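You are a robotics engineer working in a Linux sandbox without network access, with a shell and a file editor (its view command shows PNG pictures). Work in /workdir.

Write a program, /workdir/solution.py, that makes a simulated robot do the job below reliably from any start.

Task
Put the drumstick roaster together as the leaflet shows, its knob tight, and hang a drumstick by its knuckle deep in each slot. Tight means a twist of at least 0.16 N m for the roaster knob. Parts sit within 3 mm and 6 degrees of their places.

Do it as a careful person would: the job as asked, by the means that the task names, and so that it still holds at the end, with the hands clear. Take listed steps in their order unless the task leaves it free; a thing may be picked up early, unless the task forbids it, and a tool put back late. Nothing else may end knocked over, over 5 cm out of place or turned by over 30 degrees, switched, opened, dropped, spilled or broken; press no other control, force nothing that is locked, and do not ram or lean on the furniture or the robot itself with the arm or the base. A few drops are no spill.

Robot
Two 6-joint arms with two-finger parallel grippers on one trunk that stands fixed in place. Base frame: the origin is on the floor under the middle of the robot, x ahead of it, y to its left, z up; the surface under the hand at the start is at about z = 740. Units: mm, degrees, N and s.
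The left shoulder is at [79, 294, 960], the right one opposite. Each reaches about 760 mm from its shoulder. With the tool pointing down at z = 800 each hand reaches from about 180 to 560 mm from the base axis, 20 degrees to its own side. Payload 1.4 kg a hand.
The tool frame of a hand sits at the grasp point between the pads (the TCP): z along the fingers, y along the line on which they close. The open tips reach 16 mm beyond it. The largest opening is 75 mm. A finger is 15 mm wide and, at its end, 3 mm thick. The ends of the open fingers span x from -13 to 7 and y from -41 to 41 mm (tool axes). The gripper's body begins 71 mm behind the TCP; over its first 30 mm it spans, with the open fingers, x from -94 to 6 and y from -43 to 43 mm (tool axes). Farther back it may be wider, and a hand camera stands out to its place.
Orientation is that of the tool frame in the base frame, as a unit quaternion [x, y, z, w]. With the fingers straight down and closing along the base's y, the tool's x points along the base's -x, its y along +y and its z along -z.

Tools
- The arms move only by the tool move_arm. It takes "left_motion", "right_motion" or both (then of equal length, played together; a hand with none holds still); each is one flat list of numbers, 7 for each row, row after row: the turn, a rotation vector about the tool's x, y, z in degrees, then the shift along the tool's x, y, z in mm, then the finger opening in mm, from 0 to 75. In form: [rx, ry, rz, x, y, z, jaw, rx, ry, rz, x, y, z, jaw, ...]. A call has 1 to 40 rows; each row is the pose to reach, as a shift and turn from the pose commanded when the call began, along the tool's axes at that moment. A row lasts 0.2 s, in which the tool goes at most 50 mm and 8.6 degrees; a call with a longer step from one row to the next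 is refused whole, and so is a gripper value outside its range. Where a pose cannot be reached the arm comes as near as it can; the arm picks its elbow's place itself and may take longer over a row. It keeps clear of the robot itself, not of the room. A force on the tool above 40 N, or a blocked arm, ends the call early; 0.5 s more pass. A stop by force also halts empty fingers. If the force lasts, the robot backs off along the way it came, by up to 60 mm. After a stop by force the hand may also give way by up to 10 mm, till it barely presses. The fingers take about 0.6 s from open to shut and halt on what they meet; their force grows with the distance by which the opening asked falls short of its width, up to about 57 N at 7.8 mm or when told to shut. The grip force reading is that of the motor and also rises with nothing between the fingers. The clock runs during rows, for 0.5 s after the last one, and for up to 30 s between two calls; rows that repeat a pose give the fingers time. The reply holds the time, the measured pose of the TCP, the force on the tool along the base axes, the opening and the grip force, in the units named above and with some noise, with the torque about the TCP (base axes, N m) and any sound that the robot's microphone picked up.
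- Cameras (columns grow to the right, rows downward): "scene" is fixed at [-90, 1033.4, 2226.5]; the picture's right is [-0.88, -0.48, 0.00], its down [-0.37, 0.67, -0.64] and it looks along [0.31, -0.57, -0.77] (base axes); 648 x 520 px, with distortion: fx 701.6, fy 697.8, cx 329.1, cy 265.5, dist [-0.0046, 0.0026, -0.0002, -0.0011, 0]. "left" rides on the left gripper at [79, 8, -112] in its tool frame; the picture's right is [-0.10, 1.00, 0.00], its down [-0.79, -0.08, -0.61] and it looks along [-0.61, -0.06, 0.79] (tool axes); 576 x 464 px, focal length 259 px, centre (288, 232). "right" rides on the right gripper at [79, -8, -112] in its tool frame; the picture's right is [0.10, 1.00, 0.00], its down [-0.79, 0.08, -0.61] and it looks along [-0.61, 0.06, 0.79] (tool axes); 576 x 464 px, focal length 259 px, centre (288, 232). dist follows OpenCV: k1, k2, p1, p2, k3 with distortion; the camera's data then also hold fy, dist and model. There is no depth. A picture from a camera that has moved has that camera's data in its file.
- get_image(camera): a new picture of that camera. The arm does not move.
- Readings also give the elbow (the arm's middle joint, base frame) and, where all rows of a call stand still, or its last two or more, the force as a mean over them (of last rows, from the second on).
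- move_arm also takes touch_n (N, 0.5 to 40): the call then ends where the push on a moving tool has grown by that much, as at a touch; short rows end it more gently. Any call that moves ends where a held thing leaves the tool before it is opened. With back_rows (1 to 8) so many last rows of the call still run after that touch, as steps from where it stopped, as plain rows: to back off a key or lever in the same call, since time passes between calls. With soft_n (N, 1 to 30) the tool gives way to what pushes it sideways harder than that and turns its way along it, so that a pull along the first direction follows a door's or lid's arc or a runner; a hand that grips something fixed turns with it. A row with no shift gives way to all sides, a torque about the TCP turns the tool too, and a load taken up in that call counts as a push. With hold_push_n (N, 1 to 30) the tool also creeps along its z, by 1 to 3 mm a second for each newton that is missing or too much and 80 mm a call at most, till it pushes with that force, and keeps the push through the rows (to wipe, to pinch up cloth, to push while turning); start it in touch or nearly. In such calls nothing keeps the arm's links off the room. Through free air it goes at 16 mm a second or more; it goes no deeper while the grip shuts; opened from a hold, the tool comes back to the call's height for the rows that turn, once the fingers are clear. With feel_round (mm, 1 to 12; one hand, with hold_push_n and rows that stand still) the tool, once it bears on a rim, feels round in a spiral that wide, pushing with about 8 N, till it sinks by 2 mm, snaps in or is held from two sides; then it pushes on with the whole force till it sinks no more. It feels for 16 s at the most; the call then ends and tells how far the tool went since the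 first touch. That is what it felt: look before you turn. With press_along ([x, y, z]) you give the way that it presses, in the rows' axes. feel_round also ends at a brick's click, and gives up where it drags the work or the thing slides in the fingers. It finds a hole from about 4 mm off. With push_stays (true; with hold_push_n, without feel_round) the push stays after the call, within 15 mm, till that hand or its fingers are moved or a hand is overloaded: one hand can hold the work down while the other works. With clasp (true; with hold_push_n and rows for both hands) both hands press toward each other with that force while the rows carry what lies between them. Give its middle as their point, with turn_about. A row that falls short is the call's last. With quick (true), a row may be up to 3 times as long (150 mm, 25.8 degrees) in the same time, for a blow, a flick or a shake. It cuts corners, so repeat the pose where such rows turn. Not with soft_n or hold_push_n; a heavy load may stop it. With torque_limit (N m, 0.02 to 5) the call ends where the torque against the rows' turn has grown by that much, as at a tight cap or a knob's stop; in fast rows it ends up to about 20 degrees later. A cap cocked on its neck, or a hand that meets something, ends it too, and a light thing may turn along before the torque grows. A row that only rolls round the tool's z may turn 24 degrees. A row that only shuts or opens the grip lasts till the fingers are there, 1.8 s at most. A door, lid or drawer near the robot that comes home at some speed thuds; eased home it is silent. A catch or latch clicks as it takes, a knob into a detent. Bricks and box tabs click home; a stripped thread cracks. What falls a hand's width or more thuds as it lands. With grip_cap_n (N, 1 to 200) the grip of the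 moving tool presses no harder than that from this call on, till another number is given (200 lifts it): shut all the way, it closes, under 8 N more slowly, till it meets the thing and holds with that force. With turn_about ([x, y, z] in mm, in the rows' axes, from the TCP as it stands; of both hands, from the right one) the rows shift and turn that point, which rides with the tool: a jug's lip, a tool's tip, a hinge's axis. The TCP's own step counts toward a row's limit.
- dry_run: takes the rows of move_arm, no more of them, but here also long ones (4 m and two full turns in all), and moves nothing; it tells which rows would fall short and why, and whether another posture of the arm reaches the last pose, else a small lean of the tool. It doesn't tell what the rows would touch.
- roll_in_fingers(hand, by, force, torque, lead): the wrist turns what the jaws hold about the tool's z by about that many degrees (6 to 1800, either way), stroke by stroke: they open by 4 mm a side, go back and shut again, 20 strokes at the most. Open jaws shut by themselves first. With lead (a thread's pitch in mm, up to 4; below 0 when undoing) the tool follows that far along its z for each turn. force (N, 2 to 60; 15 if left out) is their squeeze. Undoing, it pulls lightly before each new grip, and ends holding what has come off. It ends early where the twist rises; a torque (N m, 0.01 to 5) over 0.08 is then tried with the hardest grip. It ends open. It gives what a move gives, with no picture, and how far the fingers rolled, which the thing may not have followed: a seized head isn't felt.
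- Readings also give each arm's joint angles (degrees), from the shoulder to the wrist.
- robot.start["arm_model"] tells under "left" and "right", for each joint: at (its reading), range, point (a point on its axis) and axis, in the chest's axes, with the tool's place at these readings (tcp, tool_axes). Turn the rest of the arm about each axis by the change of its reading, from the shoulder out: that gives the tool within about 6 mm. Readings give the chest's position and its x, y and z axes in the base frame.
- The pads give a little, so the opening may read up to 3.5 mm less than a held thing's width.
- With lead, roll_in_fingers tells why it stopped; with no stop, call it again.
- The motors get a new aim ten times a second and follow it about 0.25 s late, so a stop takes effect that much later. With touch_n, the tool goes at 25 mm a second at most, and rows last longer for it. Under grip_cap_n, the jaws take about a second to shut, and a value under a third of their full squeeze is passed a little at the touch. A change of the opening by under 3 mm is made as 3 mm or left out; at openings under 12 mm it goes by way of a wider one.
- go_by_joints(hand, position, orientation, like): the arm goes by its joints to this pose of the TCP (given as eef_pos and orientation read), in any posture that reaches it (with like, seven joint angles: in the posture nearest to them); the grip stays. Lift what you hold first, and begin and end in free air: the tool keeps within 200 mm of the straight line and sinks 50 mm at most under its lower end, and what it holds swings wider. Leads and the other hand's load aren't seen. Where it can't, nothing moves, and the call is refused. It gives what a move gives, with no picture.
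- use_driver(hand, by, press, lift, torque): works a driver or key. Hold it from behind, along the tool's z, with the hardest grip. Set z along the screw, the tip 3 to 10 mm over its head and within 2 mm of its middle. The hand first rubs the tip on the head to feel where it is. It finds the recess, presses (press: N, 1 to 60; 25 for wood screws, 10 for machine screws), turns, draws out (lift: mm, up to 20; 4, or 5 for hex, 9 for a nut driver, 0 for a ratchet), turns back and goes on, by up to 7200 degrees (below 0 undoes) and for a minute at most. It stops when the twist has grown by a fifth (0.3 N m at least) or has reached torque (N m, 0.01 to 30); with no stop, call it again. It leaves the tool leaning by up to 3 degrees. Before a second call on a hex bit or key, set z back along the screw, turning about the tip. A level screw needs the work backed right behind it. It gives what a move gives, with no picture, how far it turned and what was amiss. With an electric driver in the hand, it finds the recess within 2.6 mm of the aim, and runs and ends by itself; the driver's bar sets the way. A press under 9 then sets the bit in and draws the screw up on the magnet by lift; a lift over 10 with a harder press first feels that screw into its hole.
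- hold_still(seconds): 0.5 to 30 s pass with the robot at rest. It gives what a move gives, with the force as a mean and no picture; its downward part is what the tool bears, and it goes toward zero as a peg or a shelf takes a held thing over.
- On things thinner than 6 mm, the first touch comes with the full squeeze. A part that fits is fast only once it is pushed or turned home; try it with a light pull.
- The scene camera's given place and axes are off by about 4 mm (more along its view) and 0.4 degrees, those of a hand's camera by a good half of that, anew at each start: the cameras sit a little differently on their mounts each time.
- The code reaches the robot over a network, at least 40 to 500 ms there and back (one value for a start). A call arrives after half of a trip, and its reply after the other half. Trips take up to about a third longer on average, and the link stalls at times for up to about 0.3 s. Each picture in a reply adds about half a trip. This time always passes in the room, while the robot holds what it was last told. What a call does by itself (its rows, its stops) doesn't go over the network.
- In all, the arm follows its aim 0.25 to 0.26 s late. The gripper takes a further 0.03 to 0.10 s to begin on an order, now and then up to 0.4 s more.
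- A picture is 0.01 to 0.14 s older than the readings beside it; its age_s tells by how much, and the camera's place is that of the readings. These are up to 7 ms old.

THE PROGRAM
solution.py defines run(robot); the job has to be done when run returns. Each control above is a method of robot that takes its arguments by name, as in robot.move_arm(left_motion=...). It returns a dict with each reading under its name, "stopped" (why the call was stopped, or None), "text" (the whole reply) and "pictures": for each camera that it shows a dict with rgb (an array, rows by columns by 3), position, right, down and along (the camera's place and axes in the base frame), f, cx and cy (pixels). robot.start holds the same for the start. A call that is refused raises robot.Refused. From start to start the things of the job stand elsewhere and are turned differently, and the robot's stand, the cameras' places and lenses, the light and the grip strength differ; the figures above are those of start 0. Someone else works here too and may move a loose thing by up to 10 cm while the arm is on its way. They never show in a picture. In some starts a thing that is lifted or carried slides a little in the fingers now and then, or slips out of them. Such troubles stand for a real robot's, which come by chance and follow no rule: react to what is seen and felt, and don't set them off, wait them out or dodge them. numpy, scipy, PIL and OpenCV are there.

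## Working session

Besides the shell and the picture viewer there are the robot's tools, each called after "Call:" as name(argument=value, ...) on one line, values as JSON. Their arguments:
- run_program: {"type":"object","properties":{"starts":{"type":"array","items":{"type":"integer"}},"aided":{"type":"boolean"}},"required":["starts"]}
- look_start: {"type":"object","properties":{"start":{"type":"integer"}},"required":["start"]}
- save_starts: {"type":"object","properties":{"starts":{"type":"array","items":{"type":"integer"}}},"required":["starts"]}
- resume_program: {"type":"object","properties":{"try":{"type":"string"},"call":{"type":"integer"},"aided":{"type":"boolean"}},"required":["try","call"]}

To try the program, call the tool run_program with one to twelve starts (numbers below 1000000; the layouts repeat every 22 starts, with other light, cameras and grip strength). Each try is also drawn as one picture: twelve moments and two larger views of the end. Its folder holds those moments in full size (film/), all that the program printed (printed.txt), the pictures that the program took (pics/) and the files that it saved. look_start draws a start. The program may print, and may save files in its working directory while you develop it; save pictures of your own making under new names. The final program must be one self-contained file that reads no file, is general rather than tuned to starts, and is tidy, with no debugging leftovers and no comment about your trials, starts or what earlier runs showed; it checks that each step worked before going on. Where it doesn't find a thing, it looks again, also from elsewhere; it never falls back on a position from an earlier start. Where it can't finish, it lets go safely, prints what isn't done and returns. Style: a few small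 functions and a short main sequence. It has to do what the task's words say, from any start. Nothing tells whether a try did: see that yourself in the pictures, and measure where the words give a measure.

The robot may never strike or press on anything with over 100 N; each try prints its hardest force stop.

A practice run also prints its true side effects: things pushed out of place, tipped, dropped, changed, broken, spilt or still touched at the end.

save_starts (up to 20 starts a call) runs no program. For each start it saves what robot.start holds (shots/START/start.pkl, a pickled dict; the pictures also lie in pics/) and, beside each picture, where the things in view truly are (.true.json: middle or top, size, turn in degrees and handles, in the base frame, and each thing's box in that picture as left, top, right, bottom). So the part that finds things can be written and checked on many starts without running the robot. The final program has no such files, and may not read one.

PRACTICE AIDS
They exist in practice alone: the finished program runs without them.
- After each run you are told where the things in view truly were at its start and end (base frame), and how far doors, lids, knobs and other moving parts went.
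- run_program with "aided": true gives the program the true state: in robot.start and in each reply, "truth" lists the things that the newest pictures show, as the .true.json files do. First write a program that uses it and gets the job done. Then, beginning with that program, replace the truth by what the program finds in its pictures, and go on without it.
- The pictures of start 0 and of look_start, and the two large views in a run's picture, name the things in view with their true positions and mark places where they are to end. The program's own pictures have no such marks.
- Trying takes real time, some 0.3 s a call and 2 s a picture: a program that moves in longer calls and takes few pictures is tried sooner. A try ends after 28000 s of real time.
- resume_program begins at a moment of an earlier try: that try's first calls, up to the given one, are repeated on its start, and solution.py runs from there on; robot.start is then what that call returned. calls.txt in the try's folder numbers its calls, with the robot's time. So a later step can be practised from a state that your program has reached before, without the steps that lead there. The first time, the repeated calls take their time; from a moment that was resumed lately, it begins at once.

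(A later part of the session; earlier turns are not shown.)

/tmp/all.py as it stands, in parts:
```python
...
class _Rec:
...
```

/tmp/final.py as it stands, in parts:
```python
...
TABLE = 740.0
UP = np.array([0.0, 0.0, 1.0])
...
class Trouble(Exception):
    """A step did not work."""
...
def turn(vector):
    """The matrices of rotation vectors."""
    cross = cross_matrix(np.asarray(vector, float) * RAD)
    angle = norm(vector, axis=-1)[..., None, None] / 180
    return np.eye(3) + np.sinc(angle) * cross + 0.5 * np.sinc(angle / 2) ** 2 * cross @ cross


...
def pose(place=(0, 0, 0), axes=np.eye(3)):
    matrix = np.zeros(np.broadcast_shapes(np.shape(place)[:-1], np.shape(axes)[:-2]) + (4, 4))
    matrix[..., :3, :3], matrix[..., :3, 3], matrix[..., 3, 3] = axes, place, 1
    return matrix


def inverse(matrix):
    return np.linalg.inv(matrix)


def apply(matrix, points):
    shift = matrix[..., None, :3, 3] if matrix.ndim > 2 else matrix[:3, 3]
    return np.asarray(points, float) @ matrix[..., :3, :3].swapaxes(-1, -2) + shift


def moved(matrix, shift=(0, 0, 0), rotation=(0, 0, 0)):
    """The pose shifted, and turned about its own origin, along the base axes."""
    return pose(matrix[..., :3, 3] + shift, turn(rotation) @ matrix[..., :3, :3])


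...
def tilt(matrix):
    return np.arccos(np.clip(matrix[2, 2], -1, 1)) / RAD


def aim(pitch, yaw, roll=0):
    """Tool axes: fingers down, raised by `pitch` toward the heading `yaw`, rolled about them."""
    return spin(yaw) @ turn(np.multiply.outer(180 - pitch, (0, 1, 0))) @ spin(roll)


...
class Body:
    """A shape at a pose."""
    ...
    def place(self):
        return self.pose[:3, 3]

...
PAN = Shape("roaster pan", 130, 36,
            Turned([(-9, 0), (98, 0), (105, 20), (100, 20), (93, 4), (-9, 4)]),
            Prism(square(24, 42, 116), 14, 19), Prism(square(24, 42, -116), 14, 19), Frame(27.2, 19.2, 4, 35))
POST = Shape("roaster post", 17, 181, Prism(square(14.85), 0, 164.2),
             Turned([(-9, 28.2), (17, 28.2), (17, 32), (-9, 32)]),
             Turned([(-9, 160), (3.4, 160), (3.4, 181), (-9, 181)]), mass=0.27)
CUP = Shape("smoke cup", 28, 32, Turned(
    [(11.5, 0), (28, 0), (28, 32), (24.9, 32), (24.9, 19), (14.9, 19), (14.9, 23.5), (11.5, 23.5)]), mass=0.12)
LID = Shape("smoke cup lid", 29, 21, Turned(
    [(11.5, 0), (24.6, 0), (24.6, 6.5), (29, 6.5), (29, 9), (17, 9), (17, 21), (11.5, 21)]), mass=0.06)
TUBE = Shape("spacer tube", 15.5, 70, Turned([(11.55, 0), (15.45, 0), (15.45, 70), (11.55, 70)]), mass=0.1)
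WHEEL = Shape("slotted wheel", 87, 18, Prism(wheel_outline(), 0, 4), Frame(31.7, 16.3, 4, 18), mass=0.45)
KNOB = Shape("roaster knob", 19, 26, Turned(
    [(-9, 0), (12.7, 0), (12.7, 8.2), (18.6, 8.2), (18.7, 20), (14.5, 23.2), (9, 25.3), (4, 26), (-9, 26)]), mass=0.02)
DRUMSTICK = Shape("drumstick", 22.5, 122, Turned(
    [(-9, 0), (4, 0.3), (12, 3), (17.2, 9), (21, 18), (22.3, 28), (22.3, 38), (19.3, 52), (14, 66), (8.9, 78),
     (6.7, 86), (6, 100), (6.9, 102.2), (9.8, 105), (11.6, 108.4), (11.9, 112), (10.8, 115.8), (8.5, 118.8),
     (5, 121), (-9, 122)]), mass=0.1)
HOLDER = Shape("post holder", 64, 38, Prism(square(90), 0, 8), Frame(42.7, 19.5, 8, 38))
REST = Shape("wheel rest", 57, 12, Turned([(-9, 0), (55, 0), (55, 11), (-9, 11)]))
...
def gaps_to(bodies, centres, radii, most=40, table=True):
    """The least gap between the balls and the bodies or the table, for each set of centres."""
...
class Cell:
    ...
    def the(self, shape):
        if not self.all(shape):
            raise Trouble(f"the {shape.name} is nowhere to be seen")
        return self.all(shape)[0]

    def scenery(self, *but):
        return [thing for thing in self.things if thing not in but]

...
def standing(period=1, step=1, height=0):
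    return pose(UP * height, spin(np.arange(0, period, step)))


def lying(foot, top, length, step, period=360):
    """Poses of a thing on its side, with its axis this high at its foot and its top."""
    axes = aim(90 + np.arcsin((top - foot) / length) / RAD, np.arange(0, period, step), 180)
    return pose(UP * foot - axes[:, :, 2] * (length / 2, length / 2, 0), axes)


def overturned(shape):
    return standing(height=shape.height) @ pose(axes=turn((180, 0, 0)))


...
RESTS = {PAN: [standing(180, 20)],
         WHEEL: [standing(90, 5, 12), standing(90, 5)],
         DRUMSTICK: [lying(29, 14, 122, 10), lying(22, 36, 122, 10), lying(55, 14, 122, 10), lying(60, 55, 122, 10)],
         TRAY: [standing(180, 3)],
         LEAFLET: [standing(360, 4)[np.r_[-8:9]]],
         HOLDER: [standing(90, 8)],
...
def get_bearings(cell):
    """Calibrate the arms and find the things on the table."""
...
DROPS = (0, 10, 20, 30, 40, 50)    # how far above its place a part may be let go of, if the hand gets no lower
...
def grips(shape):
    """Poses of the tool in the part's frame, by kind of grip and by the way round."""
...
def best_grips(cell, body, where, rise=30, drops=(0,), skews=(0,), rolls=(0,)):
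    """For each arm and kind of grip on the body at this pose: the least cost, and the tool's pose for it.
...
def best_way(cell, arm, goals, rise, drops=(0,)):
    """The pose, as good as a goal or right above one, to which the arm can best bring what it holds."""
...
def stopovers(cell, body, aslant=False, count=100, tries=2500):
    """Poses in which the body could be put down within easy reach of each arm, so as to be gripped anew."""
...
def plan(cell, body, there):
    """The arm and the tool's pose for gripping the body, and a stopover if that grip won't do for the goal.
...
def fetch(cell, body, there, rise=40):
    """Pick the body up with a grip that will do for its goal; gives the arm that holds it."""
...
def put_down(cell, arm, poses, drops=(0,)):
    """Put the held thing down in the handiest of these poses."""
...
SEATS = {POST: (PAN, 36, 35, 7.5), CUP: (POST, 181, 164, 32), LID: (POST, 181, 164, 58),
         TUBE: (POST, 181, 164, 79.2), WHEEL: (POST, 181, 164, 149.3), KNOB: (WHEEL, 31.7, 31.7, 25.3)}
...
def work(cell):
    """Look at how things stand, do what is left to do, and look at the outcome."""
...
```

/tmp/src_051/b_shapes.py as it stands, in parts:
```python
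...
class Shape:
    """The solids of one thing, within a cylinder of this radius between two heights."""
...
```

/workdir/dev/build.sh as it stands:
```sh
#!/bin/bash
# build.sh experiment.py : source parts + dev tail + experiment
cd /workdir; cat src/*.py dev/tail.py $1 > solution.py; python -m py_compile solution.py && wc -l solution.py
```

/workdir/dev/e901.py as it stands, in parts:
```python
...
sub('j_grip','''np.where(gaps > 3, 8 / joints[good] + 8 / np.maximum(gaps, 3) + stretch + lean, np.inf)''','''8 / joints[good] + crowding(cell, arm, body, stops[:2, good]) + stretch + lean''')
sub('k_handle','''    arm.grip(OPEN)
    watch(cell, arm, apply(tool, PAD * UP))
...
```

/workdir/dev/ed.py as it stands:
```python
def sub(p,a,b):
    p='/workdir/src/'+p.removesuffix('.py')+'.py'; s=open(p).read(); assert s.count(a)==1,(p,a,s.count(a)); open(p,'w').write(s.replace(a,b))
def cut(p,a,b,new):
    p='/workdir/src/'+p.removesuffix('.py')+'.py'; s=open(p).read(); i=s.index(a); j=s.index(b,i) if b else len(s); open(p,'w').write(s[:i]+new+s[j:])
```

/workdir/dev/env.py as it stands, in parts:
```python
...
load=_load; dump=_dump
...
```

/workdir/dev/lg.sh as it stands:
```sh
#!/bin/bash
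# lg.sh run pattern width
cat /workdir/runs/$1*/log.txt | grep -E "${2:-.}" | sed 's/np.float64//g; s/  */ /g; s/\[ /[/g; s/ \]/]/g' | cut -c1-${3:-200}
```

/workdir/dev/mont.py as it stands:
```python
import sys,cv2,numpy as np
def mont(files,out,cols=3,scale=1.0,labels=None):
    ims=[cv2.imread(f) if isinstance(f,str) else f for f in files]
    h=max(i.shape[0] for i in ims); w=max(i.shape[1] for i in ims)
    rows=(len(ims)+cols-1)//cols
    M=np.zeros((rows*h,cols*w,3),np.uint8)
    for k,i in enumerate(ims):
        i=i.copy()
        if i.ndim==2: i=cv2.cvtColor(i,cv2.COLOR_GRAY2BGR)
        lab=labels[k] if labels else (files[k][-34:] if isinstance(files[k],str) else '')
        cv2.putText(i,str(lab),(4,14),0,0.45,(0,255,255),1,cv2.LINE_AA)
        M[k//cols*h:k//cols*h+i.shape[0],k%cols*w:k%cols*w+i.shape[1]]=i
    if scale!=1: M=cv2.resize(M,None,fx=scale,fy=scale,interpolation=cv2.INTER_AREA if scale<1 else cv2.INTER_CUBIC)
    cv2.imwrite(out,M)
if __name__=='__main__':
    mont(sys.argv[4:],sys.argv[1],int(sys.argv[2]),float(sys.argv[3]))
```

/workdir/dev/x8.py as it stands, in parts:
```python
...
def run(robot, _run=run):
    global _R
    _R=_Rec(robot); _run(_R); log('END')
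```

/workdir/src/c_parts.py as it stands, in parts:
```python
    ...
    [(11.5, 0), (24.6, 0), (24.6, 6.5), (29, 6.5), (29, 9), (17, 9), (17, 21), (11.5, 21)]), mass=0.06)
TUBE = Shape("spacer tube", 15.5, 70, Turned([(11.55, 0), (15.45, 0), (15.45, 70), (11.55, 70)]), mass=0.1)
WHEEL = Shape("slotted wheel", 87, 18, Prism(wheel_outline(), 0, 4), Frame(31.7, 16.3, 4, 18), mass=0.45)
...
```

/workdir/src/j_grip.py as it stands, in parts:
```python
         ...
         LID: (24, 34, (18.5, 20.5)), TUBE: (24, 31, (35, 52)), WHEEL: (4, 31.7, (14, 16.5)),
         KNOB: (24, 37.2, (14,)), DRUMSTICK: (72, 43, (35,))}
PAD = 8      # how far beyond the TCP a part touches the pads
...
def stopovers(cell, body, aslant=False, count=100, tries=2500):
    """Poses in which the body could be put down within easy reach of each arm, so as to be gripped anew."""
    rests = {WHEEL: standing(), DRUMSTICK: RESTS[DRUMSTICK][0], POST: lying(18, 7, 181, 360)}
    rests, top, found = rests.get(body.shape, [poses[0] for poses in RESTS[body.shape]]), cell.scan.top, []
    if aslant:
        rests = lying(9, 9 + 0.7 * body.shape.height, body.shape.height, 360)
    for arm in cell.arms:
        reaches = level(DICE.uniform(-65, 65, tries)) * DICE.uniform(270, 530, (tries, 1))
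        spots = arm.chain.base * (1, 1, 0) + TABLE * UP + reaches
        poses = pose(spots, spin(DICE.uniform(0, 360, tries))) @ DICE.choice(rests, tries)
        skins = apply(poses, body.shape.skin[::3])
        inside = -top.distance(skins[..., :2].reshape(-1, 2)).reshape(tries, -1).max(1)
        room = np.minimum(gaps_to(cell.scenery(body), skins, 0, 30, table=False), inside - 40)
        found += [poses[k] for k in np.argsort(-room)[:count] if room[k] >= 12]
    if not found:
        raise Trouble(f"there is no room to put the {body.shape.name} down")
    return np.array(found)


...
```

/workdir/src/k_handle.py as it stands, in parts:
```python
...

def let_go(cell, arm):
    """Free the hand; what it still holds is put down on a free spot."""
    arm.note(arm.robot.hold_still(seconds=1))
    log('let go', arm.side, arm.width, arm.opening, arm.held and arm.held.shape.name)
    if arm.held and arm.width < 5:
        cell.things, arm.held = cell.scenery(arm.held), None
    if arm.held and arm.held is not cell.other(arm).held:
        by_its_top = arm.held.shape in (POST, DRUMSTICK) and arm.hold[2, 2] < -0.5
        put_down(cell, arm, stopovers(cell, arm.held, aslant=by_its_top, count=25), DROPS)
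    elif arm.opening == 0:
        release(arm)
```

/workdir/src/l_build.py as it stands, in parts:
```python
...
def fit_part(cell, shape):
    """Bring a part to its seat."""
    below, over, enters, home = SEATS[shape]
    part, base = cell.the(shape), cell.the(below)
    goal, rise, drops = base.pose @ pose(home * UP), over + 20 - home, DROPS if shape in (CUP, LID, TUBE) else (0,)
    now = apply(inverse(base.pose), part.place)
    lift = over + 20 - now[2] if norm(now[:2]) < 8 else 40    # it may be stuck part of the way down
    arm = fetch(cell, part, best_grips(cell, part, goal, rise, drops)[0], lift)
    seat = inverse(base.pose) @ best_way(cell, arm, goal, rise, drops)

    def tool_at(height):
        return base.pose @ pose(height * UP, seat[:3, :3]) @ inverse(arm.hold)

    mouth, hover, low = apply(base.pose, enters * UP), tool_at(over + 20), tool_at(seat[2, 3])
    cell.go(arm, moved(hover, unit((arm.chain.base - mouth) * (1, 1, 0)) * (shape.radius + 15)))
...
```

Call:
run_program(starts=[117,122,123,127], aided=true)

```text
start 117: the program ran to its end; ended at 2066 s after 915 calls; force stops 0; side effects: none; picture: runs/051_start117/film.png
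truly, at the start (base frame, mm): roaster pan middle [470.0, -80.0, 758.0], turned -90.0 degrees; roaster post middle [284.0, -375.0, 830.0], turned 107.0 degrees; smoke cup middle [299.0, -292.0, 756.0], turned 109.0 degrees; smoke cup lid middle [323.0, -556.0, 750.0], turned 93.0 degrees; spacer tube middle [293.0, -466.0, 775.0], turned 71.0 degrees; slotted wheel middle [469.0, -315.0, 761.0], turned 95.0 degrees; chicken drumstick middle [340.0, 328.0, 762.0], turned 159.0 degrees; chicken drumstick middle [407.0, 329.0, 762.0], turned -18.0 degrees; chicken drumstick middle [474.0, 330.0, 762.0], turned 155.0 degrees; chicken drumstick middle [541.0, 331.0, 762.0], turned -19.0 degrees; chicken drumstick middle [342.0, 186.0, 762.0], turned 160.0 degrees; chicken drumstick middle [409.0, 187.0, 762.0], turned -25.0 degrees; chicken drumstick middle [476.0, 188.0, 762.0], turned 163.0 degrees; chicken drumstick middle [543.0, 189.0, 762.0], turned -23.0 degrees; roaster knob middle [430.0, -561.0, 753.0], turned -76.0 degrees; sheet pan middle [442.0, 259.0, 746.0], turned -89.0 degrees
truly, at the end (base frame, mm): roaster pan middle [409.0, -113.0, 758.0], turned -91.0 degrees; smoke cup middle [410.0, -112.0, 796.0], turned 1.0 degrees; smoke cup lid middle [410.0, -112.0, 816.0], turned 169.0 degrees; slotted wheel middle [409.0, -113.0, 906.0], turned 88.0 degrees; chicken drumstick middle [361.0, -159.0, 855.0], turned -119.0 degrees; chicken drumstick middle [407.0, -180.0, 855.0], turned -89.0 degrees; chicken drumstick middle [454.0, -162.0, 855.0], turned -71.0 degrees; chicken drumstick middle [342.0, -111.0, 855.0], turned -80.0 degrees; chicken drumstick middle [476.0, -113.0, 855.0], turned 180.0 degrees; chicken drumstick middle [362.0, -65.0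, 855.0], turned -18.0 degrees; chicken drumstick middle [458.0, -68.0, 855.0], turned -92.0 degrees; chicken drumstick middle [410.0, -46.0, 855.0], turned -58.0 degrees; roaster knob middle [409.0, -113.0, 929.0], turned -28.0 degrees; post holder middle [520.0, -470.0, 759.0], turned -90.0 degrees; wheel rest middle [500.0, -330.0, 746.0], turned -90.0 degrees; sheet pan middle [442.0, 259.0, 746.0], turned -89.0 degrees
Starting over: test drop
Starting over: test drop
Starting over: test drop
Starting over: a pose is beyond the left arm's reach
The roaster is put together, and a drumstick hangs in each slot.

start 122: the program ran to its end; ended at 2049 s after 947 calls; force stops 0; side effects: none; picture: runs/051_start122/film.png
truly, at the start (base frame, mm): roaster pan middle [524.0, -72.0, 758.0], turned -91.0 degrees; roaster post middle [670.0, -174.0, 830.0], turned -150.0 degrees; smoke cup middle [344.0, -174.0, 756.0], turned 51.0 degrees; smoke cup lid middle [312.0, -314.0, 750.0], turned -101.0 degrees; spacer tube middle [351.0, -475.0, 775.0], turned -117.0 degrees; slotted wheel middle [465.0, -323.0, 761.0], turned -92.0 degrees; chicken drumstick middle [388.0, 314.0, 762.0], turned 163.0 degrees; chicken drumstick middle [455.0, 319.0, 762.0], turned -14.0 degrees; chicken drumstick middle [522.0, 324.0, 762.0], turned 159.0 degrees; chicken drumstick middle [589.0, 329.0, 762.0], turned -15.0 degrees; chicken drumstick middle [399.0, 172.0, 762.0], turned 163.0 degrees; chicken drumstick middle [466.0, 177.0, 762.0], turned -21.0 degrees; chicken drumstick middle [533.0, 182.0, 762.0], turned 166.0 degrees; chicken drumstick middle [600.0, 187.0, 762.0], turned -19.0 degrees; roaster knob middle [523.0, -588.0, 753.0],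 turned 116.0 degrees; post holder middle [570.0, -470.0, 759.0], turned -90.0 degrees
truly, at the end (base frame, mm): roaster pan middle [421.0, -130.0, 758.0], turned -93.0 degrees; smoke cup middle [420.0, -129.0, 796.0], turned 105.0 degrees; smoke cup lid middle [420.0, -128.0, 816.0], turned -7.0 degrees; slotted wheel middle [420.0, -130.0, 906.0], turned -94.0 degrees; chicken drumstick middle [463.0, -181.0, 855.0], turned -95.0 degrees; chicken drumstick middle [371.0, -174.0, 855.0], turned -90.0 degrees; chicken drumstick middle [354.0, -126.0, 855.0], turned 53.0 degrees; chicken drumstick middle [425.0, -64.0, 855.0], turned -81.0 degrees; chicken drumstick middle [376.0, -80.0, 855.0], turned -43.0 degrees; chicken drumstick middle [471.0, -86.0, 855.0], turned -142.0 degrees; chicken drumstick middle [487.0, -136.0, 855.0], turned 82.0 degrees; chicken drumstick middle [415.0, -196.0, 855.0], turned -80.0 degrees; roaster knob middle [420.0, -129.0, 929.0], turned 145.0 degrees; wheel rest middle [465.0, -323.0, 746.0], turned -92.0 degrees; post holder middle [570.0, -470.0, 759.0], turned -90.0 degrees; sheet pan middle [494.0, 250.0, 746.0], turned -86.0 degrees
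Starting over: a pose is beyond the left arm's reach
Starting over: test drop
Starting over: a pose is beyond the left arm's reach
Starting over: test drop
The roaster is put together, and a drumstick hangs in each slot.

start 123: the program ran to its end; ended at 1127 s after 541 calls; force stops 0; side effects: none; picture: runs/051_start123/film.png
truly, at the start (base frame, mm): roaster pan middle [546.0, -181.0, 758.0], turned 95.0 degrees; roaster post middle [465.0, -395.0, 830.0], turned -106.0 degrees; smoke cup middle [388.0, -429.0, 756.0], turned 2.0 degrees; smoke cup lid middle [427.0, -539.0, 750.0], turned 2.0 degrees; spacer tube middle [416.0, -628.0, 775.0], turned -100.0 degrees; slotted wheel middle [606.0, -425.0, 761.0], turned -87.0 degrees; chicken drumstick middle [451.0, 260.0, 762.0], turned 144.0 degrees; chicken drumstick middle [516.0, 244.0, 762.0], turned -33.0 degrees; chicken drumstick middle [581.0, 228.0, 762.0], turned 140.0 degrees; chicken drumstick middle [646.0, 211.0, 762.0], turned -33.0 degrees; chicken drumstick middle [416.0, 122.0, 762.0], turned 145.0 degrees; chicken drumstick middle [481.0, 106.0, 762.0], turned -39.0 degrees; chicken drumstick middle [546.0, 90.0, 762.0], turned 148.0 degrees; chicken drumstick middle [611.0, 74.0, 762.0], turned -37.0 degrees; roaster knob middle [512.0, -649.0, 753.0], turned 142.0 degrees; post holder middle [620.0, -570.0, 759.0], turned -90.0 degrees
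truly, at the end (base frame, mm): 
Starting over: the right arm was stopped: stopped in row 7 (right hand): the held thing left the tool; the commanded pose is now the measured one
Starting over: the right arm was stopped: stopped in row 7 (right hand): the held thing left the tool; the commanded pose is now the measured one
Starting over: no grip will do for the roaster knob
Starting over: no grip will do for the roaster knob
Starting over: no grip will do for the roaster knob
Starting over: no grip will do for the roaster knob
Starting over: no grip will do for the roaster knob
Starting over: no grip will do for the roaster knob
Starting over: no grip will do for the roaster knob
Not done: fit the roaster knob, tighten the knob, hang a drumstick, hang a drumstick, hang a drumstick, hang a drumstick, hang a drumstick, hang a drumstick, hang a drumstick, hang a drumstick

start 127: the program ran to its end; ended at 2255 s after 998 calls; force stops 0; side effects: none; picture: runs/051_start127/film.png
truly, at the start (base frame, mm): roaster pan middle [458.0, 16.0, 758.0], turned -84.0 degrees; roaster post middle [557.0, -434.0, 830.0], turned -118.0 degrees; smoke cup middle [365.0, -171.0, 756.0], turned 92.0 degrees; smoke cup lid middle [338.0, -314.0, 750.0], turned -47.0 degrees; spacer tube middle [257.0, -297.0, 775.0], turned -88.0 degrees; slotted wheel middle [500.0, -230.0, 761.0], turned -90.0 degrees; chicken drumstick middle [347.0, 406.0, 762.0], turned 159.0 degrees; chicken drumstick middle [414.0, 408.0, 762.0], turned -18.0 degrees; chicken drumstick middle [481.0, 409.0, 762.0], turned 155.0 degrees; chicken drumstick middle [548.0, 410.0, 762.0], turned -18.0 degrees; chicken drumstick middle [350.0, 264.0, 762.0], turned 160.0 degrees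; chicken drumstick middle [417.0, 266.0, 762.0], turned -24.0 degrees; chicken drumstick middle [484.0, 267.0, 762.0], turned 163.0 degrees; chicken drumstick middle [551.0, 268.0, 762.0], turned -22.0 degrees; roaster knob middle [331.0, -435.0, 753.0], turned -86.0 degrees; sheet pan middle [449.0, 337.0, 746.0], turned -89.0 degrees
truly, at the end (base frame, mm): roaster pan middle [381.0, -62.0, 758.0], turned -85.0 degrees; smoke cup middle [379.0, -62.0, 796.0], turned 137.0 degrees; slotted wheel middle [380.0, -62.0, 906.0], turned -85.0 degrees; chicken drumstick middle [430.0, -105.0, 855.0], turned -24.0 degrees; chicken drumstick middle [447.0, -54.0, 855.0], turned -101.0 degrees; chicken drumstick middle [424.0, -12.0, 855.0], turned -156.0 degrees; chicken drumstick middle [314.0, -69.0, 855.0], turned -78.0 degrees; chicken drumstick middle [329.0, -20.0, 855.0], turned -53.0 degrees; chicken drumstick middle [337.0, -112.0, 855.0], turned -79.0 degrees; chicken drumstick middle [373.0, 4.0, 855.0], turned -123.0 degrees; chicken drumstick middle [385.0, -129.0, 855.0], turned -17.0 degrees; roaster knob middle [381.0, -62.0, 929.0], turned -8.0 degrees; post holder middle [490.0, -403.0, 759.0], turned -59.0 degrees; sheet pan middle [449.0, 337.0, 746.0], turned -89.0 degrees; wheel rest middle [500.0, -230.0, 746.0], turned -90.0 degrees
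Starting over: the fingers didn't close well on the smoke cup lid
Starting over: a pose is beyond the left arm's reach
Starting over: test drop
Starting over: test drop
Starting over: test drop
The roaster is put together, and a drumstick hangs in each slot.
```

```bash
cd /workdir/dev; ./lg.sh 051_start123 "PLAN|gripped|TROUBLE|NOW|STOP|locate|true:|AGAIN" 190 | sed -n '/PLAN slotted/,$p' | grep -v "true: .*post" | head -48; ./lg.sh 051_start1[12][72] "opening 47|beyond the|TROUBLE the fingers" 260
```

```text
[224 441s 126c] PLAN slotted wheel right 2.16 tool z [0.5 0.02 -0.87] at [605.38 -432.5 763.12] None
[227 446s 126c] locate slotted wheel 0.76 [0.76 0.07 -2.47 -0. 0.19 -0.01]
[227 446s 126c] true: wheel [606.0, -425.0, 761.0] err [0.17 -7.42 -0.35] tilt 0/0.4 yaw -87/3
[229 449s 127c] locate slotted wheel 0.76 [0.07 -1.1 0.59 -0.04 0. 0.06]
[229 449s 127c] true: wheel [606.0, -425.0, 761.0] err [0.24 -8.51 0.24] tilt 0/0.4 yaw -87/3
[235 460s 127c] gripped 31.6 55.3 [1.87 -0.19 0.58 -0.05 -0.18 0.07]
[237 462s 127c] locate slotted wheel 0.68 [-0.1 0.18 -0.77 0.18 -0.02 -0.11]
[237 462s 127c] true: wheel [604.0, -424.0, 795.0] err [-0.36 -9.04 -1.3] tilt 1/1.3 yaw -87/3
[239 466s 128c] locate slotted wheel 0.71 [-0.06 0.02 -0.04 -0.03 0.12 0.01]
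[239 466s 128c] true: wheel [447.0, -204.0, 956.0] err [5.15 -5.77 0.54] tilt 0/0.9 yaw -87/2
[254 489s 129c] PLAN roaster knob right 2.86 tool z [0.35 -0.35 -0.87] at [510.36 -656.03 753.68] None
[257 496s 130c] locate roaster knob 0.63 [-1.4 1.11 -0.15 -0.26 -0.06 0.]
[257 496s 130c] true: knob [512.0, -649.0, 753.0] err [-3.05 -5.87 0.53] tilt 0/0.2 yaw 142/-0
[259 498s 130c] locate roaster knob 0.68 [-0.04 0.25 0.07 -0.24 -0.13 0.]
[259 498s 130c] true: knob [512.0, -649.0, 753.0] err [-3.12 -5.57 0.59] tilt 0/0.5 yaw 142/-0
[265 509s 130c] gripped 36.8 54.6 [-0.17 1.25 -1.64 0.11 0.08 0.04]
[267 511s 130c] locate roaster knob 0.61 [0.65 -1.02 1.16 -2.27 -0.49 0.01]
[267 511s 130c] true: knob [512.0, -647.0, 788.0] err [-2.34 -5.9 1.83] tilt 1/2.5 yaw 143/0
[268 514s 130c] STOP stopped in row 7 (right hand): the held thing left the tool; the commanded pose is now the measured one []
[268 514s 130c] TROUBLE the right arm was stopped: stopped in row 7 (right hand): the held thing left the tool; the commanded pose is now the measured one [('fit_part', 1709), ('go', 1027), 
[309 590s 137c] locate slotted wheel 0.78 [-1.56 -0.09 -0.11 -0.45 0.03 0.01]
[309 590s 137c] true: wheel [545.0, -181.0, 906.0] err [5. -7.23 0.88] tilt 0/0.4 yaw -88/1
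[309 590s 139c] AGAIN pan 0.71 tick 0.78 tick 0.80 tick 0.74 tick 0.74 tick 0.72 tick 0.70 tick 0.66 tick 0.72 tray 0.69 flet 0.66 lder 0.83 rest 0.00
[309 590s 141c] NOW pan 0.71 tick 0.78 tick 0.80 tick 0.74 tick 0.74 tick 0.72 tick 0.70 tick 0.66 tick 0.72 tray 0.69 flet 0.66 lder 0.83 rest 0.00 knob 0.68 6
[309 590s 155c] TROUBLE no grip will do for the roaster knob [('fit_part', 1702), ('fetch', 1606), ('plan', 1489)]
[347 676s 162c] locate slotted wheel 0.79 [-0.75 0.46 -0.83 -0.02 -0.15 -0.11]
[347 676s 162c] true: wheel [545.0, -181.0, 906.0] err [5.75 -6.52 0.29] tilt 0/0.4 yaw -88/1
[347 676s 164c] AGAIN pan 0.71 tick 0.79 tick 0.80 tick 0.73 tick 0.74 tick 0.71 tick 0.72 tick 0.72 tick 0.71 tray 0.72 flet 0.72 lder 0.85 rest 0.00 knob 0.60
[347 676s 164c] NOW pan 0.71 tick 0.79 tick 0.80 tick 0.73 tick 0.74 tick 0.71 tick 0.72 tick 0.72 tick 0.71 tray 0.72 flet 0.72 lder 0.85 rest 0.00 knob 0.60 6
[347 676s 174c] TROUBLE no grip will do for the roaster knob [('fit_part', 1702), ('fetch', 1606), ('plan', 1489)]
[385 755s 181c] locate slotted wheel 0.81 [-0.56 0.66 -0.99 0.03 -0. 0.08]
[385 755s 181c] true: wheel [545.0, -181.0, 906.0] err [5.84 -6.46 0.23] tilt 0/0.4 yaw -88/1
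[385 755s 183c] AGAIN pan 0.71 tick 0.77 tick 0.79 tick 0.75 tick 0.73 tick 0.76 tick 0.74 tick 0.69 tick 0.72 tray 0.68 flet 0.76 lder 0.85 rest 0.00 knob 0.63
[385 755s 184c] NOW pan 0.71 tick 0.77 tick 0.79 tick 0.75 tick 0.73 tick 0.76 tick 0.74 tick 0.69 tick 0.72 tray 0.68 flet 0.76 lder 0.85 rest 0.00 knob 0.63 6
[385 755s 201c] TROUBLE no grip will do for the roaster knob [('fit_part', 1702), ('fetch', 1606), ('plan', 1489)]
[423 844s 206c] locate slotted wheel 0.77 [-1.51 -0.02 -0.18 -0.03 0.14 -0.1]
[423 844s 206c] true: wheel [545.0, -181.0, 906.0] err [5.04 -7.12 0.95] tilt 0/0.4 yaw -88/1
[423 844s 208c] AGAIN pan 0.71 tick 0.78 tick 0.78 tick 0.74 tick 0.73 tick 0.74 tick 0.71 tick 0.68 tick 0.72 tray 0.68 flet 0.68 lder 0.84 rest 0.00 knob 0.62
[423 844s 209c] NOW pan 0.71 tick 0.78 tick 0.78 tick 0.74 tick 0.73 tick 0.74 tick 0.71 tick 0.68 tick 0.72 tray 0.68 flet 0.68 lder 0.84 rest 0.00 knob 0.62 6
[423 844s 222c] TROUBLE no grip will do for the roaster knob [('fit_part', 1702), ('fetch', 1606), ('plan', 1489)]
[461 926s 229c] locate slotted wheel 0.79 [-0.86 0.44 -0.71 0.01 -0.15 0.07]
[461 926s 229c] true: wheel [545.0, -181.0, 906.0] err [5.66 -6.59 0.34] tilt 0/0.4 yaw -88/1
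[461 926s 231c] AGAIN pan 0.71 tick 0.77 tick 0.78 tick 0.74 tick 0.75 tick 0.72 tick 0.72 tick 0.70 tick 0.70 tray 0.72 flet 0.71 lder 0.85 rest 0.00 knob 0.62
[461 926s 232c] NOW pan 0.71 tick 0.77 tick 0.78 tick 0.74 tick 0.75 tick 0.72 tick 0.72 tick 0.70 tick 0.70 tray 0.72 flet 0.71 lder 0.85 rest 0.00 knob 0.62 6
[461 926s 247c] TROUBLE no grip will do for the roaster knob [('fit_part', 1702), ('fetch', 1606), ('plan', 1489)]
[499 1012s 253c] locate slotted wheel 0.81 [-0.57 0.62 -0.92 -0.02 0.02 -0.09]
[499 1012s 253c] true: wheel [545.0, -181.0, 906.0] err [6.03 -6.46 0.23] tilt 0/0.4 yaw -88/1
[499 1012s 255c] AGAIN pan 0.71 tick 0.78 tick 0.79 tick 0.75 tick 0.72 tick 0.76 tick 0.74 tick 0.71 tick 0.73 tray 0.68 flet 0.77 lder 0.84 rest 0.00 knob 0.62
[492 1139s 197c] TROUBLE a pose is beyond the left arm's reach [('hang_one', 2106), ('hand_over', 2312), ('slide', 885), ('solve', 878)]
[756 1713s 266c] opening 47
[801 1830s 285c] opening 47
[444 998s 132c] TROUBLE a pose is beyond the left arm's reach [('hang_one', 2106), ('hand_over', 2312), ('slide', 885), ('solve', 878)]
[596 1317s 180c] TROUBLE a pose is beyond the left arm's reach [('hang_one', 2106), ('hand_over', 2312), ('slide', 885), ('solve', 878)]
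[118 236s 161c] TROUBLE the fingers didn't close well on the smoke cup lid [('fit_part', 1702), ('fetch', 1607), ('take_hold', 1584), ('close_on', 1595)]
[397 913s 256c] TROUBLE a pose is beyond the left arm's reach [('hang_one', 2106), ('hand_over', 2312), ('slide', 885), ('solve', 878)]
[781 1789s 448c] opening 47
[878 2014s 488c] opening 47
```

View /workdir/runs/051_start123/film.png

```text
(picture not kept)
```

```bash
cd /workdir/dev; ls ../runs/051_start123/cp_*; cat > t75.py <<'EOF'
from env import *
cell,tag,_=load('/workdir/runs/051_start123/cp_309.pkl')
knob=cell.the(KNOB); print(knob.place,tilt(knob.pose),knob.middle,[(b.shape.name,b.place.round()) for b in cell.things if b.shape in (REST,HOLDER,PAN)])
print('grips',[(round(float(np.degrees(np.arccos(-g[2,2]))),1)) for g in grips(KNOB)[:,0]])
below, over, enters, home = SEATS[KNOB]; base=cell.the(below); goal=base.pose @ pose(home * UP)
there=best_grips(cell,knob,goal,over+20-home)[0]
here,_=best_grips(cell,knob,knob.pose)
print('there',there.round(1)); print('here',here.round(1))
poses=stopovers(cell,knob); stops=np.array([best_grips(cell,knob,w)[0] for w in poses]); T=np.array([tilt(p) for p in poses]).round()
for t in np.unique(T): print(t,(T==t).sum(),stops[T==t].min(0).round(1))
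EOF
python t75.py
```

```text
../runs/051_start123/cp_129.pkl
../runs/051_start123/cp_309.pkl
../runs/051_start123/cp_347.pkl
../runs/051_start123/cp_38.pkl
../runs/051_start123/cp_385.pkl
../runs/051_start123/cp_423.pkl
../runs/051_start123/cp_461.pkl
../runs/051_start123/cp_499.pkl
../runs/051_start123/cp_537.pkl
[ 539.46 -487.79  765.48] 178.80271385728773 [ 539.19 -487.75  752.48] [('roaster pan', array([ 550., -188.,  741.])), ('post holder', array([ 620., -579.,  739.])), ('wheel rest', array([ 605., -433.,  740.]))]
grips [172.5, 165.0, 157.5, 150.0, 142.5, 135.0, 127.5, 120.0, 112.5, 105.0, 97.5, 90.0, 82.5, 75.0, 67.5, 60.0, 52.5, 45.0, 37.5, 30.0, 22.5, 15.0, 7.5, 0.0, 7.5, 15.0, 22.5, 30.0, 37.5, 45.0, 52.5, 60.0, 67.5, 75.0, 82.5, 90.0, 97.5, 105.0, 112.5, 120.0, 127.5, 135.0, 142.5, 150.0, 157.5, 165.0, 172.5, 180.0]
there [[inf inf inf inf inf inf inf inf inf inf inf inf inf inf inf inf inf inf inf inf inf inf inf inf inf inf inf inf inf inf inf 2.1 1.4 1.4 1.5 1.6 inf inf inf inf inf inf inf inf inf inf
  inf inf]
 [inf inf inf inf inf inf inf inf inf inf inf inf inf inf 3.3 2.5 2.1 2.1 2.1 2.8 4.5 inf inf inf inf inf 1.2 0.9 0.9 0.9 1.  1.1 1.3 1.4 1.6 1.9 inf inf inf inf inf inf inf inf inf inf
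  inf inf]]
here [[inf inf inf inf inf inf inf inf inf inf inf inf inf inf inf inf inf inf inf inf inf inf inf inf inf inf inf inf inf inf inf inf inf inf inf inf inf inf inf inf inf inf inf inf inf inf
  inf inf]
 [8.4 inf inf inf inf inf inf inf inf inf inf inf inf inf inf inf inf inf inf inf inf inf inf inf inf inf inf inf inf inf inf inf inf inf inf inf inf inf inf inf inf inf inf inf inf inf
  inf 4.3]]
0.0 61 [[inf inf inf inf inf inf inf inf inf inf inf inf inf inf inf inf inf 2.9 2.8 2.6 2.4 2.1 1.8 1.5 1.6 1.8 1.9 2.1 2.3 2.4 inf inf inf inf inf inf inf inf inf inf inf inf inf inf inf inf
  inf inf]
 [inf inf inf inf inf inf inf inf inf inf inf inf inf inf inf inf inf 2.9 2.8 2.6 2.4 2.1 1.8 1.5 1.6 1.7 1.9 2.1 2.3 2.4 inf inf inf inf inf inf inf inf inf inf inf inf inf inf inf inf
  inf inf]]
90.0 61 [[inf inf inf inf inf 1.9 1.9 1.8 1.7 1.6 1.4 1.  1.  1.  1.1 1.2 1.3 1.4 2.  inf inf inf inf inf inf inf inf inf inf 2.2 2.1 2.1 1.8 1.4 1.2 1.  1.  1.  1.1 1.2 1.3 1.4 1.9 inf inf inf
  inf inf]
 [inf inf inf inf inf 2.  1.8 1.6 1.5 1.5 1.2 1.  1.  1.  1.1 1.2 1.3 1.4 1.9 inf inf inf inf inf inf inf inf inf inf 2.4 2.3 2.3 2.  1.6 1.3 1.1 1.  1.  1.1 1.2 1.3 1.4 1.9 inf inf inf
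  inf inf]]
180.0 78 [[2.3 2.8 inf inf inf inf inf inf inf inf inf inf inf inf inf inf inf inf inf inf inf inf inf inf inf inf inf inf inf inf inf inf inf inf inf inf inf inf inf inf inf inf inf inf inf inf
  2.5 2. ]
 [2.3 2.8 inf inf inf inf inf inf inf inf inf inf inf inf inf inf inf inf inf inf inf inf inf inf inf inf inf inf inf inf inf inf inf inf inf inf inf inf inf inf inf inf inf inf inf inf
  2.5 2. ]]
```

```bash
cd /workdir/dev; cat > t76.py <<'EOF'
from env import *
log=lambda *a:None
cell,tag,_=load('/workdir/runs/051_start123/cp_309.pkl')
rng=np.random.default_rng(0); base_things=cell.scenery(cell.the(KNOB)); knob0=cell.the(KNOB).pose
def chain(shape,where):
    b=Body(shape,where); order=list(SEATS); keep=[t for t in base_things if t.shape not in order[order.index(shape):]]
    cell.things=keep+[b]
    below, over, enters, home = SEATS[shape]; goal=cell.the(below).pose @ pose(home * UP)
    there=best_grips(cell,b,goal,over+20-home,DROPS if shape in (CUP,LID,TUBE) else (0,))[0]
    seq=''
    for k in range(4):
        try: arm,tool,stop=plan(cell,b,there)
        except Trouble: return seq+'X'
        if stop is None: return seq+'ok'
        b.pose=stop; seq+={0:'u',180:'o'}.get(int(round(tilt(stop))),'l')
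    return seq+'LOOP'
print('as fallen',chain(KNOB,knob0))
for shape in [globals()[a] for a in sys.argv[1:]]:
    for r,rests in enumerate(RESTS[shape] if shape is not POST else RESTS[POST][1:]):
        if r==0 and shape is not POST: continue
        out=[]
        while len(out)<4:
            w=moved(rests[rng.integers(len(rests))],(rng.uniform(340,600),rng.uniform(-620,-120),TABLE))
            if gaps_to(base_things,apply(w,shape.skin),0,table=False)<12: continue
            out.append(chain(shape,w))
        print(shape.name,round(tilt(w)),out,flush=True)
EOF
time python t76.py KNOB CUP LID TUBE
```

```text
as fallen X
roaster knob 180 ['X', 'X', 'X', 'X']
 PLAN roaster knob right 4.87 tool z [ 0.07 -0.25 -0.97] at [ 449.9  -605.84  758.6 ] None
 PLAN roaster knob right 2.64 tool z [ 0.18 -0.68 -0.71] at [ 372.31 -284.69  758.6 ] None
 PLAN roaster knob right 3.45 tool z [ 0.61  0.   -0.79] at [ 500.   -428.16  758.6 ] None
 PLAN roaster knob right 3.05 tool z [ 0.13  0.22 -0.97] at [ 441.12 -552.45  758.6 ] None
roaster knob 90 ['ok', 'ok', 'ok', 'ok']
 PLAN smoke cup right 9.54 tool z [ 0.68  0.18 -0.71] at [ 527.59 -357.32  756.  ] [[   0.56    0.83    0.  ]
 [ 472.61 -500.46  768.  ]]
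 PLAN smoke cup right 3.2 tool z [-0.02 -0.45 -0.89] at [ 481.56 -487.2   768.  ] None
 PLAN smoke cup right 9.45 tool z [ 0.61  0.35 -0.71] at [ 420.66 -377.08  756.  ] [[   0.41    0.91    0.  ]
 [ 466.86 -444.17  768.  ]]
 PLAN smoke cup right 3.0 tool z [-0.16 -0.35 -0.92] at [ 473.47 -429.6   768.  ] None
 PLAN smoke cup right 9.52 tool z [ 0.18  0.68 -0.71] at [ 433.03 -334.24  756.  ] [[   0.47   -0.88    0.  ]
 [ 427.49 -320.49  768.  ]]
 PLAN smoke cup right 3.14 tool z [ 0.03  0.45 -0.89] at [ 434.97 -334.64  768.  ] None
 PLAN smoke cup right 9.52 tool z [ 0.18  0.68 -0.71] at [ 423.69 -322.85  756.  ] [[  0.45   0.89   0.  ]
 [410.99 -74.76 768.  ]]
 PLAN smoke cup left 3.33 tool z [-0.17 -0.34 -0.92] at [418.14 -60.44 768.  ] None
smoke cup 180 ['lok', 'lok', 'lok', 'lok']
 PLAN smoke cup right 3.33 tool z [ 0.25 -0.43 -0.87] at [ 399.06 -308.41  768.  ] None
 PLAN smoke cup right 4.68 tool z [-0.13 -0.33 -0.93] at [ 402.24 -181.76  768.  ] None
 PLAN smoke cup right 3.57 tool z [-0.25 -0.37 -0.89] at [ 427.39 -544.86  768.  ] None
 PLAN smoke cup right 2.67 tool z [ 0.15  0.48 -0.87] at [ 353.53 -417.72  768.  ] None
smoke cup 90 ['ok', 'ok', 'ok', 'ok']
smoke cup lid 180 ['X', 'X', 'X', 'X']
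smoke cup lid 134 ['X', 'X', 'X', 'X']
 PLAN spacer tube right 3.37 tool z [-0.24 -0.11 -0.97] at [ 409.19 -350.53  755.5 ] None
 PLAN spacer tube right 3.16 tool z [-0.26 -0.   -0.97] at [ 347.37 -260.39  755.5 ] None
 PLAN spacer tube right 3.51 tool z [-0.02 -0.71 -0.71] at [ 357.34 -447.85  755.5 ] None
 PLAN spacer tube right 3.56 tool z [-0.24 -0.11 -0.97] at [ 407.3  -499.16  755.5 ] None
spacer tube 90 ['ok', 'ok', 'ok', 'ok']
real	5m8.508s
user	9m13.160s
sys	0m11.362s
```

```bash
cd /workdir/dev; sed -n '/^class Shape/,/^class Body/p' ../src/b_shapes.py | head -30; cat > e902.py <<'EOF'
from ed import *
sub('c_parts','''TUBE = Shape(''','''BRIM = Shape("smoke cup lid", 29, 21, *LID.solids, mass=0.06)    # the lid while it is handled by its brim
TUBE = Shape(''')
sub('j_grip','''         KNOB: (24, 37.2, (14,)), DRUMSTICK: (72, 43, (35,))}''','''         KNOB: (24, 37.2, (14, 10)), DRUMSTICK: (72, 43, (35,)), BRIM: (24, 58, (5.5,))}''')
sub('j_grip','''    rests = {WHEEL: standing(), DRUMSTICK: RESTS[DRUMSTICK][0], POST: lying(18, 7, 181, 360)}
    rests, top, found = rests.get(body.shape, [poses[0] for poses in RESTS[body.shape]]), cell.scan.top, []
''','''    rests = {WHEEL: standing(), DRUMSTICK: RESTS[DRUMSTICK][0], POST: lying(18, 7, 181, 360),
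             BRIM: lying(37, 41.5, 21, 360)}
    rests = rests[body.shape] if body.shape in rests else [poses[0] for poses in RESTS[body.shape]]
    top, found = cell.scan.top, []
''')
sub('k_handle','''def let_go(cell, arm):''','''def turn_over(cell, lid):
    """Take the upside-down lid by its brim and set it on edge, leaning so that it topples the right way up."""
    lid.shape = BRIM
    try:
        poses = stopovers(cell, lid, count=40)
        put_down(cell, fetch(cell, lid, np.min([best_grips(cell, lid, where)[0] for where in poses], axis=0)), poses)
    finally:
        lid.shape = LID
    raise Trouble("the lid had to be turned over")


def let_go(cell, arm):''')
sub('l_build','''    part, base = cell.the(shape), cell.the(below)
    goal,''','''    part, base = cell.the(shape), cell.the(below)
    if shape is LID and tilt(part.pose) > 90:
        turn_over(cell, part)
    goal,''')
EOF
python e902.py; cat > t77.py <<'EOF'
exec(open('t76.py').read().split("print('as fallen'")[0])
t0=time.time(); print('as fallen',chain(KNOB,knob0),time.time()-t0)
for k in range(4):
    while True:
        w=moved(overturned(LID)[0],(rng.uniform(340,600),rng.uniform(-620,-120),TABLE))
        if gaps_to(base_things,apply(w,LID.skin),0,table=False)>12: break
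    b=Body(BRIM,w); cell.things=base_things+[b]; t0=time.time()
    poses=stopovers(cell,b,count=40); there=np.min([best_grips(cell,b,p)[0] for p in poses],axis=0)
    try:
        arm,tool,stop=plan(cell,b,there); arm.held,arm.hold=b,inverse(tool)@b.pose
        g=best_way(cell,arm,poses,55); T=g@inverse(arm.hold); print(w[:3,3].round(),'tilt',tilt(g).round(),'tool',T[:3,2].round(2),T[:3,0].round(2),'lowest',(apply(g,LID.skin)[:,2].min()-TABLE).round(1),round(time.time()-t0)); arm.held=None
    except Trouble as e: print(w[:3,3].round(),e,np.isfinite(there).sum(),np.isfinite(best_grips(cell,b,w)[0]).sum())
EOF
python t77.py
```

```text
class Shape:
    """The solids of one thing, within a cylinder of this radius between two heights."""

    def __init__(self, name, radius, height, *solids, bottom=0, mass=0):
        self.name, self.radius, self.height, self.solids, self.mass = name, radius, height, solids, mass
        self.middle, self.templates = UP * (height + bottom) / 2, {}
        self.reach, self.small = np.hypot(radius, (height - bottom) / 2), radius < 40

    def distance(self, points):
        return np.min([solid.solid_distance(points) for solid in self.solids], axis=0)

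    def skin(self):
        """Points all over the surface."""
        eyes = 1e4 * level(np.arange(0, 360, 45))
        points = np.vstack([e[:, :3] for eye in eyes for solid in self.solids for e in solid.edges(eye, 6)])
        return points[np.unique(np.floor(points / 7), axis=0, return_index=True)[1]]


class Body:
 PLAN roaster knob right 9.9 tool z [ 0.69  0.   -0.72] at [ 539.19 -487.75  752.48] [[  -0.34   -0.94    0.  ]
 [ 422.18 -558.69  758.6 ]]
 PLAN roaster knob right 3.06 tool z [ 0.04  0.12 -0.99] at [ 417.75 -570.91  758.6 ] None
as fallen lok 38.66468048095703
 PLAN smoke cup lid right 4.06 tool z [ 0.5   0.5  -0.71] at [ 505.61 -485.11  750.5 ] None
[ 506. -485.  761.] tilt 78.0 tool [ 0.59 -0.6  -0.54] [-0.38  0.38 -0.84] lowest 10.3 8
 PLAN smoke cup lid right 3.74 tool z [ 0.61  0.35 -0.71] at [ 350.65 -611.74  750.5 ] None
[ 351. -612.  761.] tilt 78.0 tool [ 0.74 -0.41 -0.54] [-0.47  0.26 -0.84] lowest 10.2 8
 PLAN smoke cup lid right 4.01 tool z [ 0.5   0.5  -0.71] at [ 529.71 -532.17  750.5 ] None
[ 530. -532.  761.] tilt 78.0 tool [ 0.67 -0.5  -0.54] [-0.43  0.32 -0.84] lowest 10.3 8
 PLAN smoke cup lid right 3.72 tool z [ 0.35  0.61 -0.71] at [ 417.93 -408.66  750.5 ] None
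[ 418. -409.  761.] tilt 78.0 tool [ 0.32  0.78 -0.54] [-0.2  -0.5  -0.84] lowest 10.1 8
```

```bash
cd /workdir/dev; cat > x9.py <<'EOF'
def flip(cell,shape):
    b=cell.the(shape); poses=stopovers(cell,b,count=20)
    poses=np.array([pose((*apply(p,shape.middle)[:2],TABLE+shape.radius+10),aim(180-112,h))@pose(-shape.middle) for p in poses for h in range(0,360,45)])
    poses=poses[[tilt(p)>100 for p in poses]] if tilt(poses[0])>100 else poses@pose(shape.middle,turn((180,0,0)))@pose(-shape.middle)
    poses=poses[::5]; drops=(0,10,20,30)
    there=np.min([best_grips(cell,b,p,55,drops)[0] for p in poses],axis=0)
    put_down(cell,fetch(cell,b,there),poses,drops); log('FLIPPED',shape.name,tilt(b.pose))
def checkpoint(cell,tag,_c=checkpoint):
    if tag in('start of work',): _c(cell,tag)
_to_do=to_do
def to_do(cell): return [s for s in _to_do(cell) if s[0].startswith('fit')]
def run(robot, _run=run):
    global _R,Cell
    _R=_Rec(robot); cell=Cell(_R); get_bearings(cell)
    for shape in (LID,KNOB):
        try: flip(cell,shape)
        except Exception as e:
            log('FLIP failed',e, [(f.name, f.lineno) for f in _tb.extract_tb(e.__traceback__)]); [let_go(cell,a) for a in cell.arms]
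    Cell=lambda r: cell
    _run(_R); log('END')
EOF
cat > t78.py <<'EOF'
exec(open('t76.py').read().split("print('as fallen'")[0])
for shape in (LID,KNOB):
    b=Body(shape,pose((420,-560,TABLE))); cell.things=base_things+[b]; poses=stopovers(cell,b,count=20)
    poses=np.array([pose((*apply(p,shape.middle)[:2],TABLE+shape.radius+10),aim(180-112,h))@pose(-shape.middle) for p in poses for h in range(0,360,45)])
    print(tilt(poses[0])); poses=poses[::5]; t0=time.time()
    there=np.min([best_grips(cell,b,p,55,(0,10,20,30))[0] for p in poses],axis=0); print((there+best_grips(cell,b,b.pose)[0]).min(),time.time()-t0)
EOF
python t78.py; sed -i 's/^    Cell=lambda r: cell$/    _run.__globals__["_cell"]=cell/' x9.py; python - <<'EOF'
s=open('/workdir/dev/x9.py').read()
s=s[:s.index('    _run.__globals__')]+'''    for _ in range(10):
        try:
            work(cell); break
        except Exception as trouble:
            log('TROUBLE', trouble, [(f.name, f.lineno) for f in _tb.extract_tb(trouble.__traceback__)][2:]); print('trouble:',trouble)
    log('END')
'''
open('/workdir/dev/x9.py','w').write(s.replace('global _R,Cell','global _R'))
EOF
python final.py /tmp/final.py | head -6; ./build.sh dev/x9.py
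```

```text
112.00000000000003
4.039692061205632 5.896965980529785
112.00000000000003
5.7405399951085005 55.45439887046814
undefined []
unused names ['run']
unused attrs set()
unused in edges {'eye'}
unused in edges {'eye'}
2206 lines; >120: 0 max 120 functions 216
2344 solution.py
```

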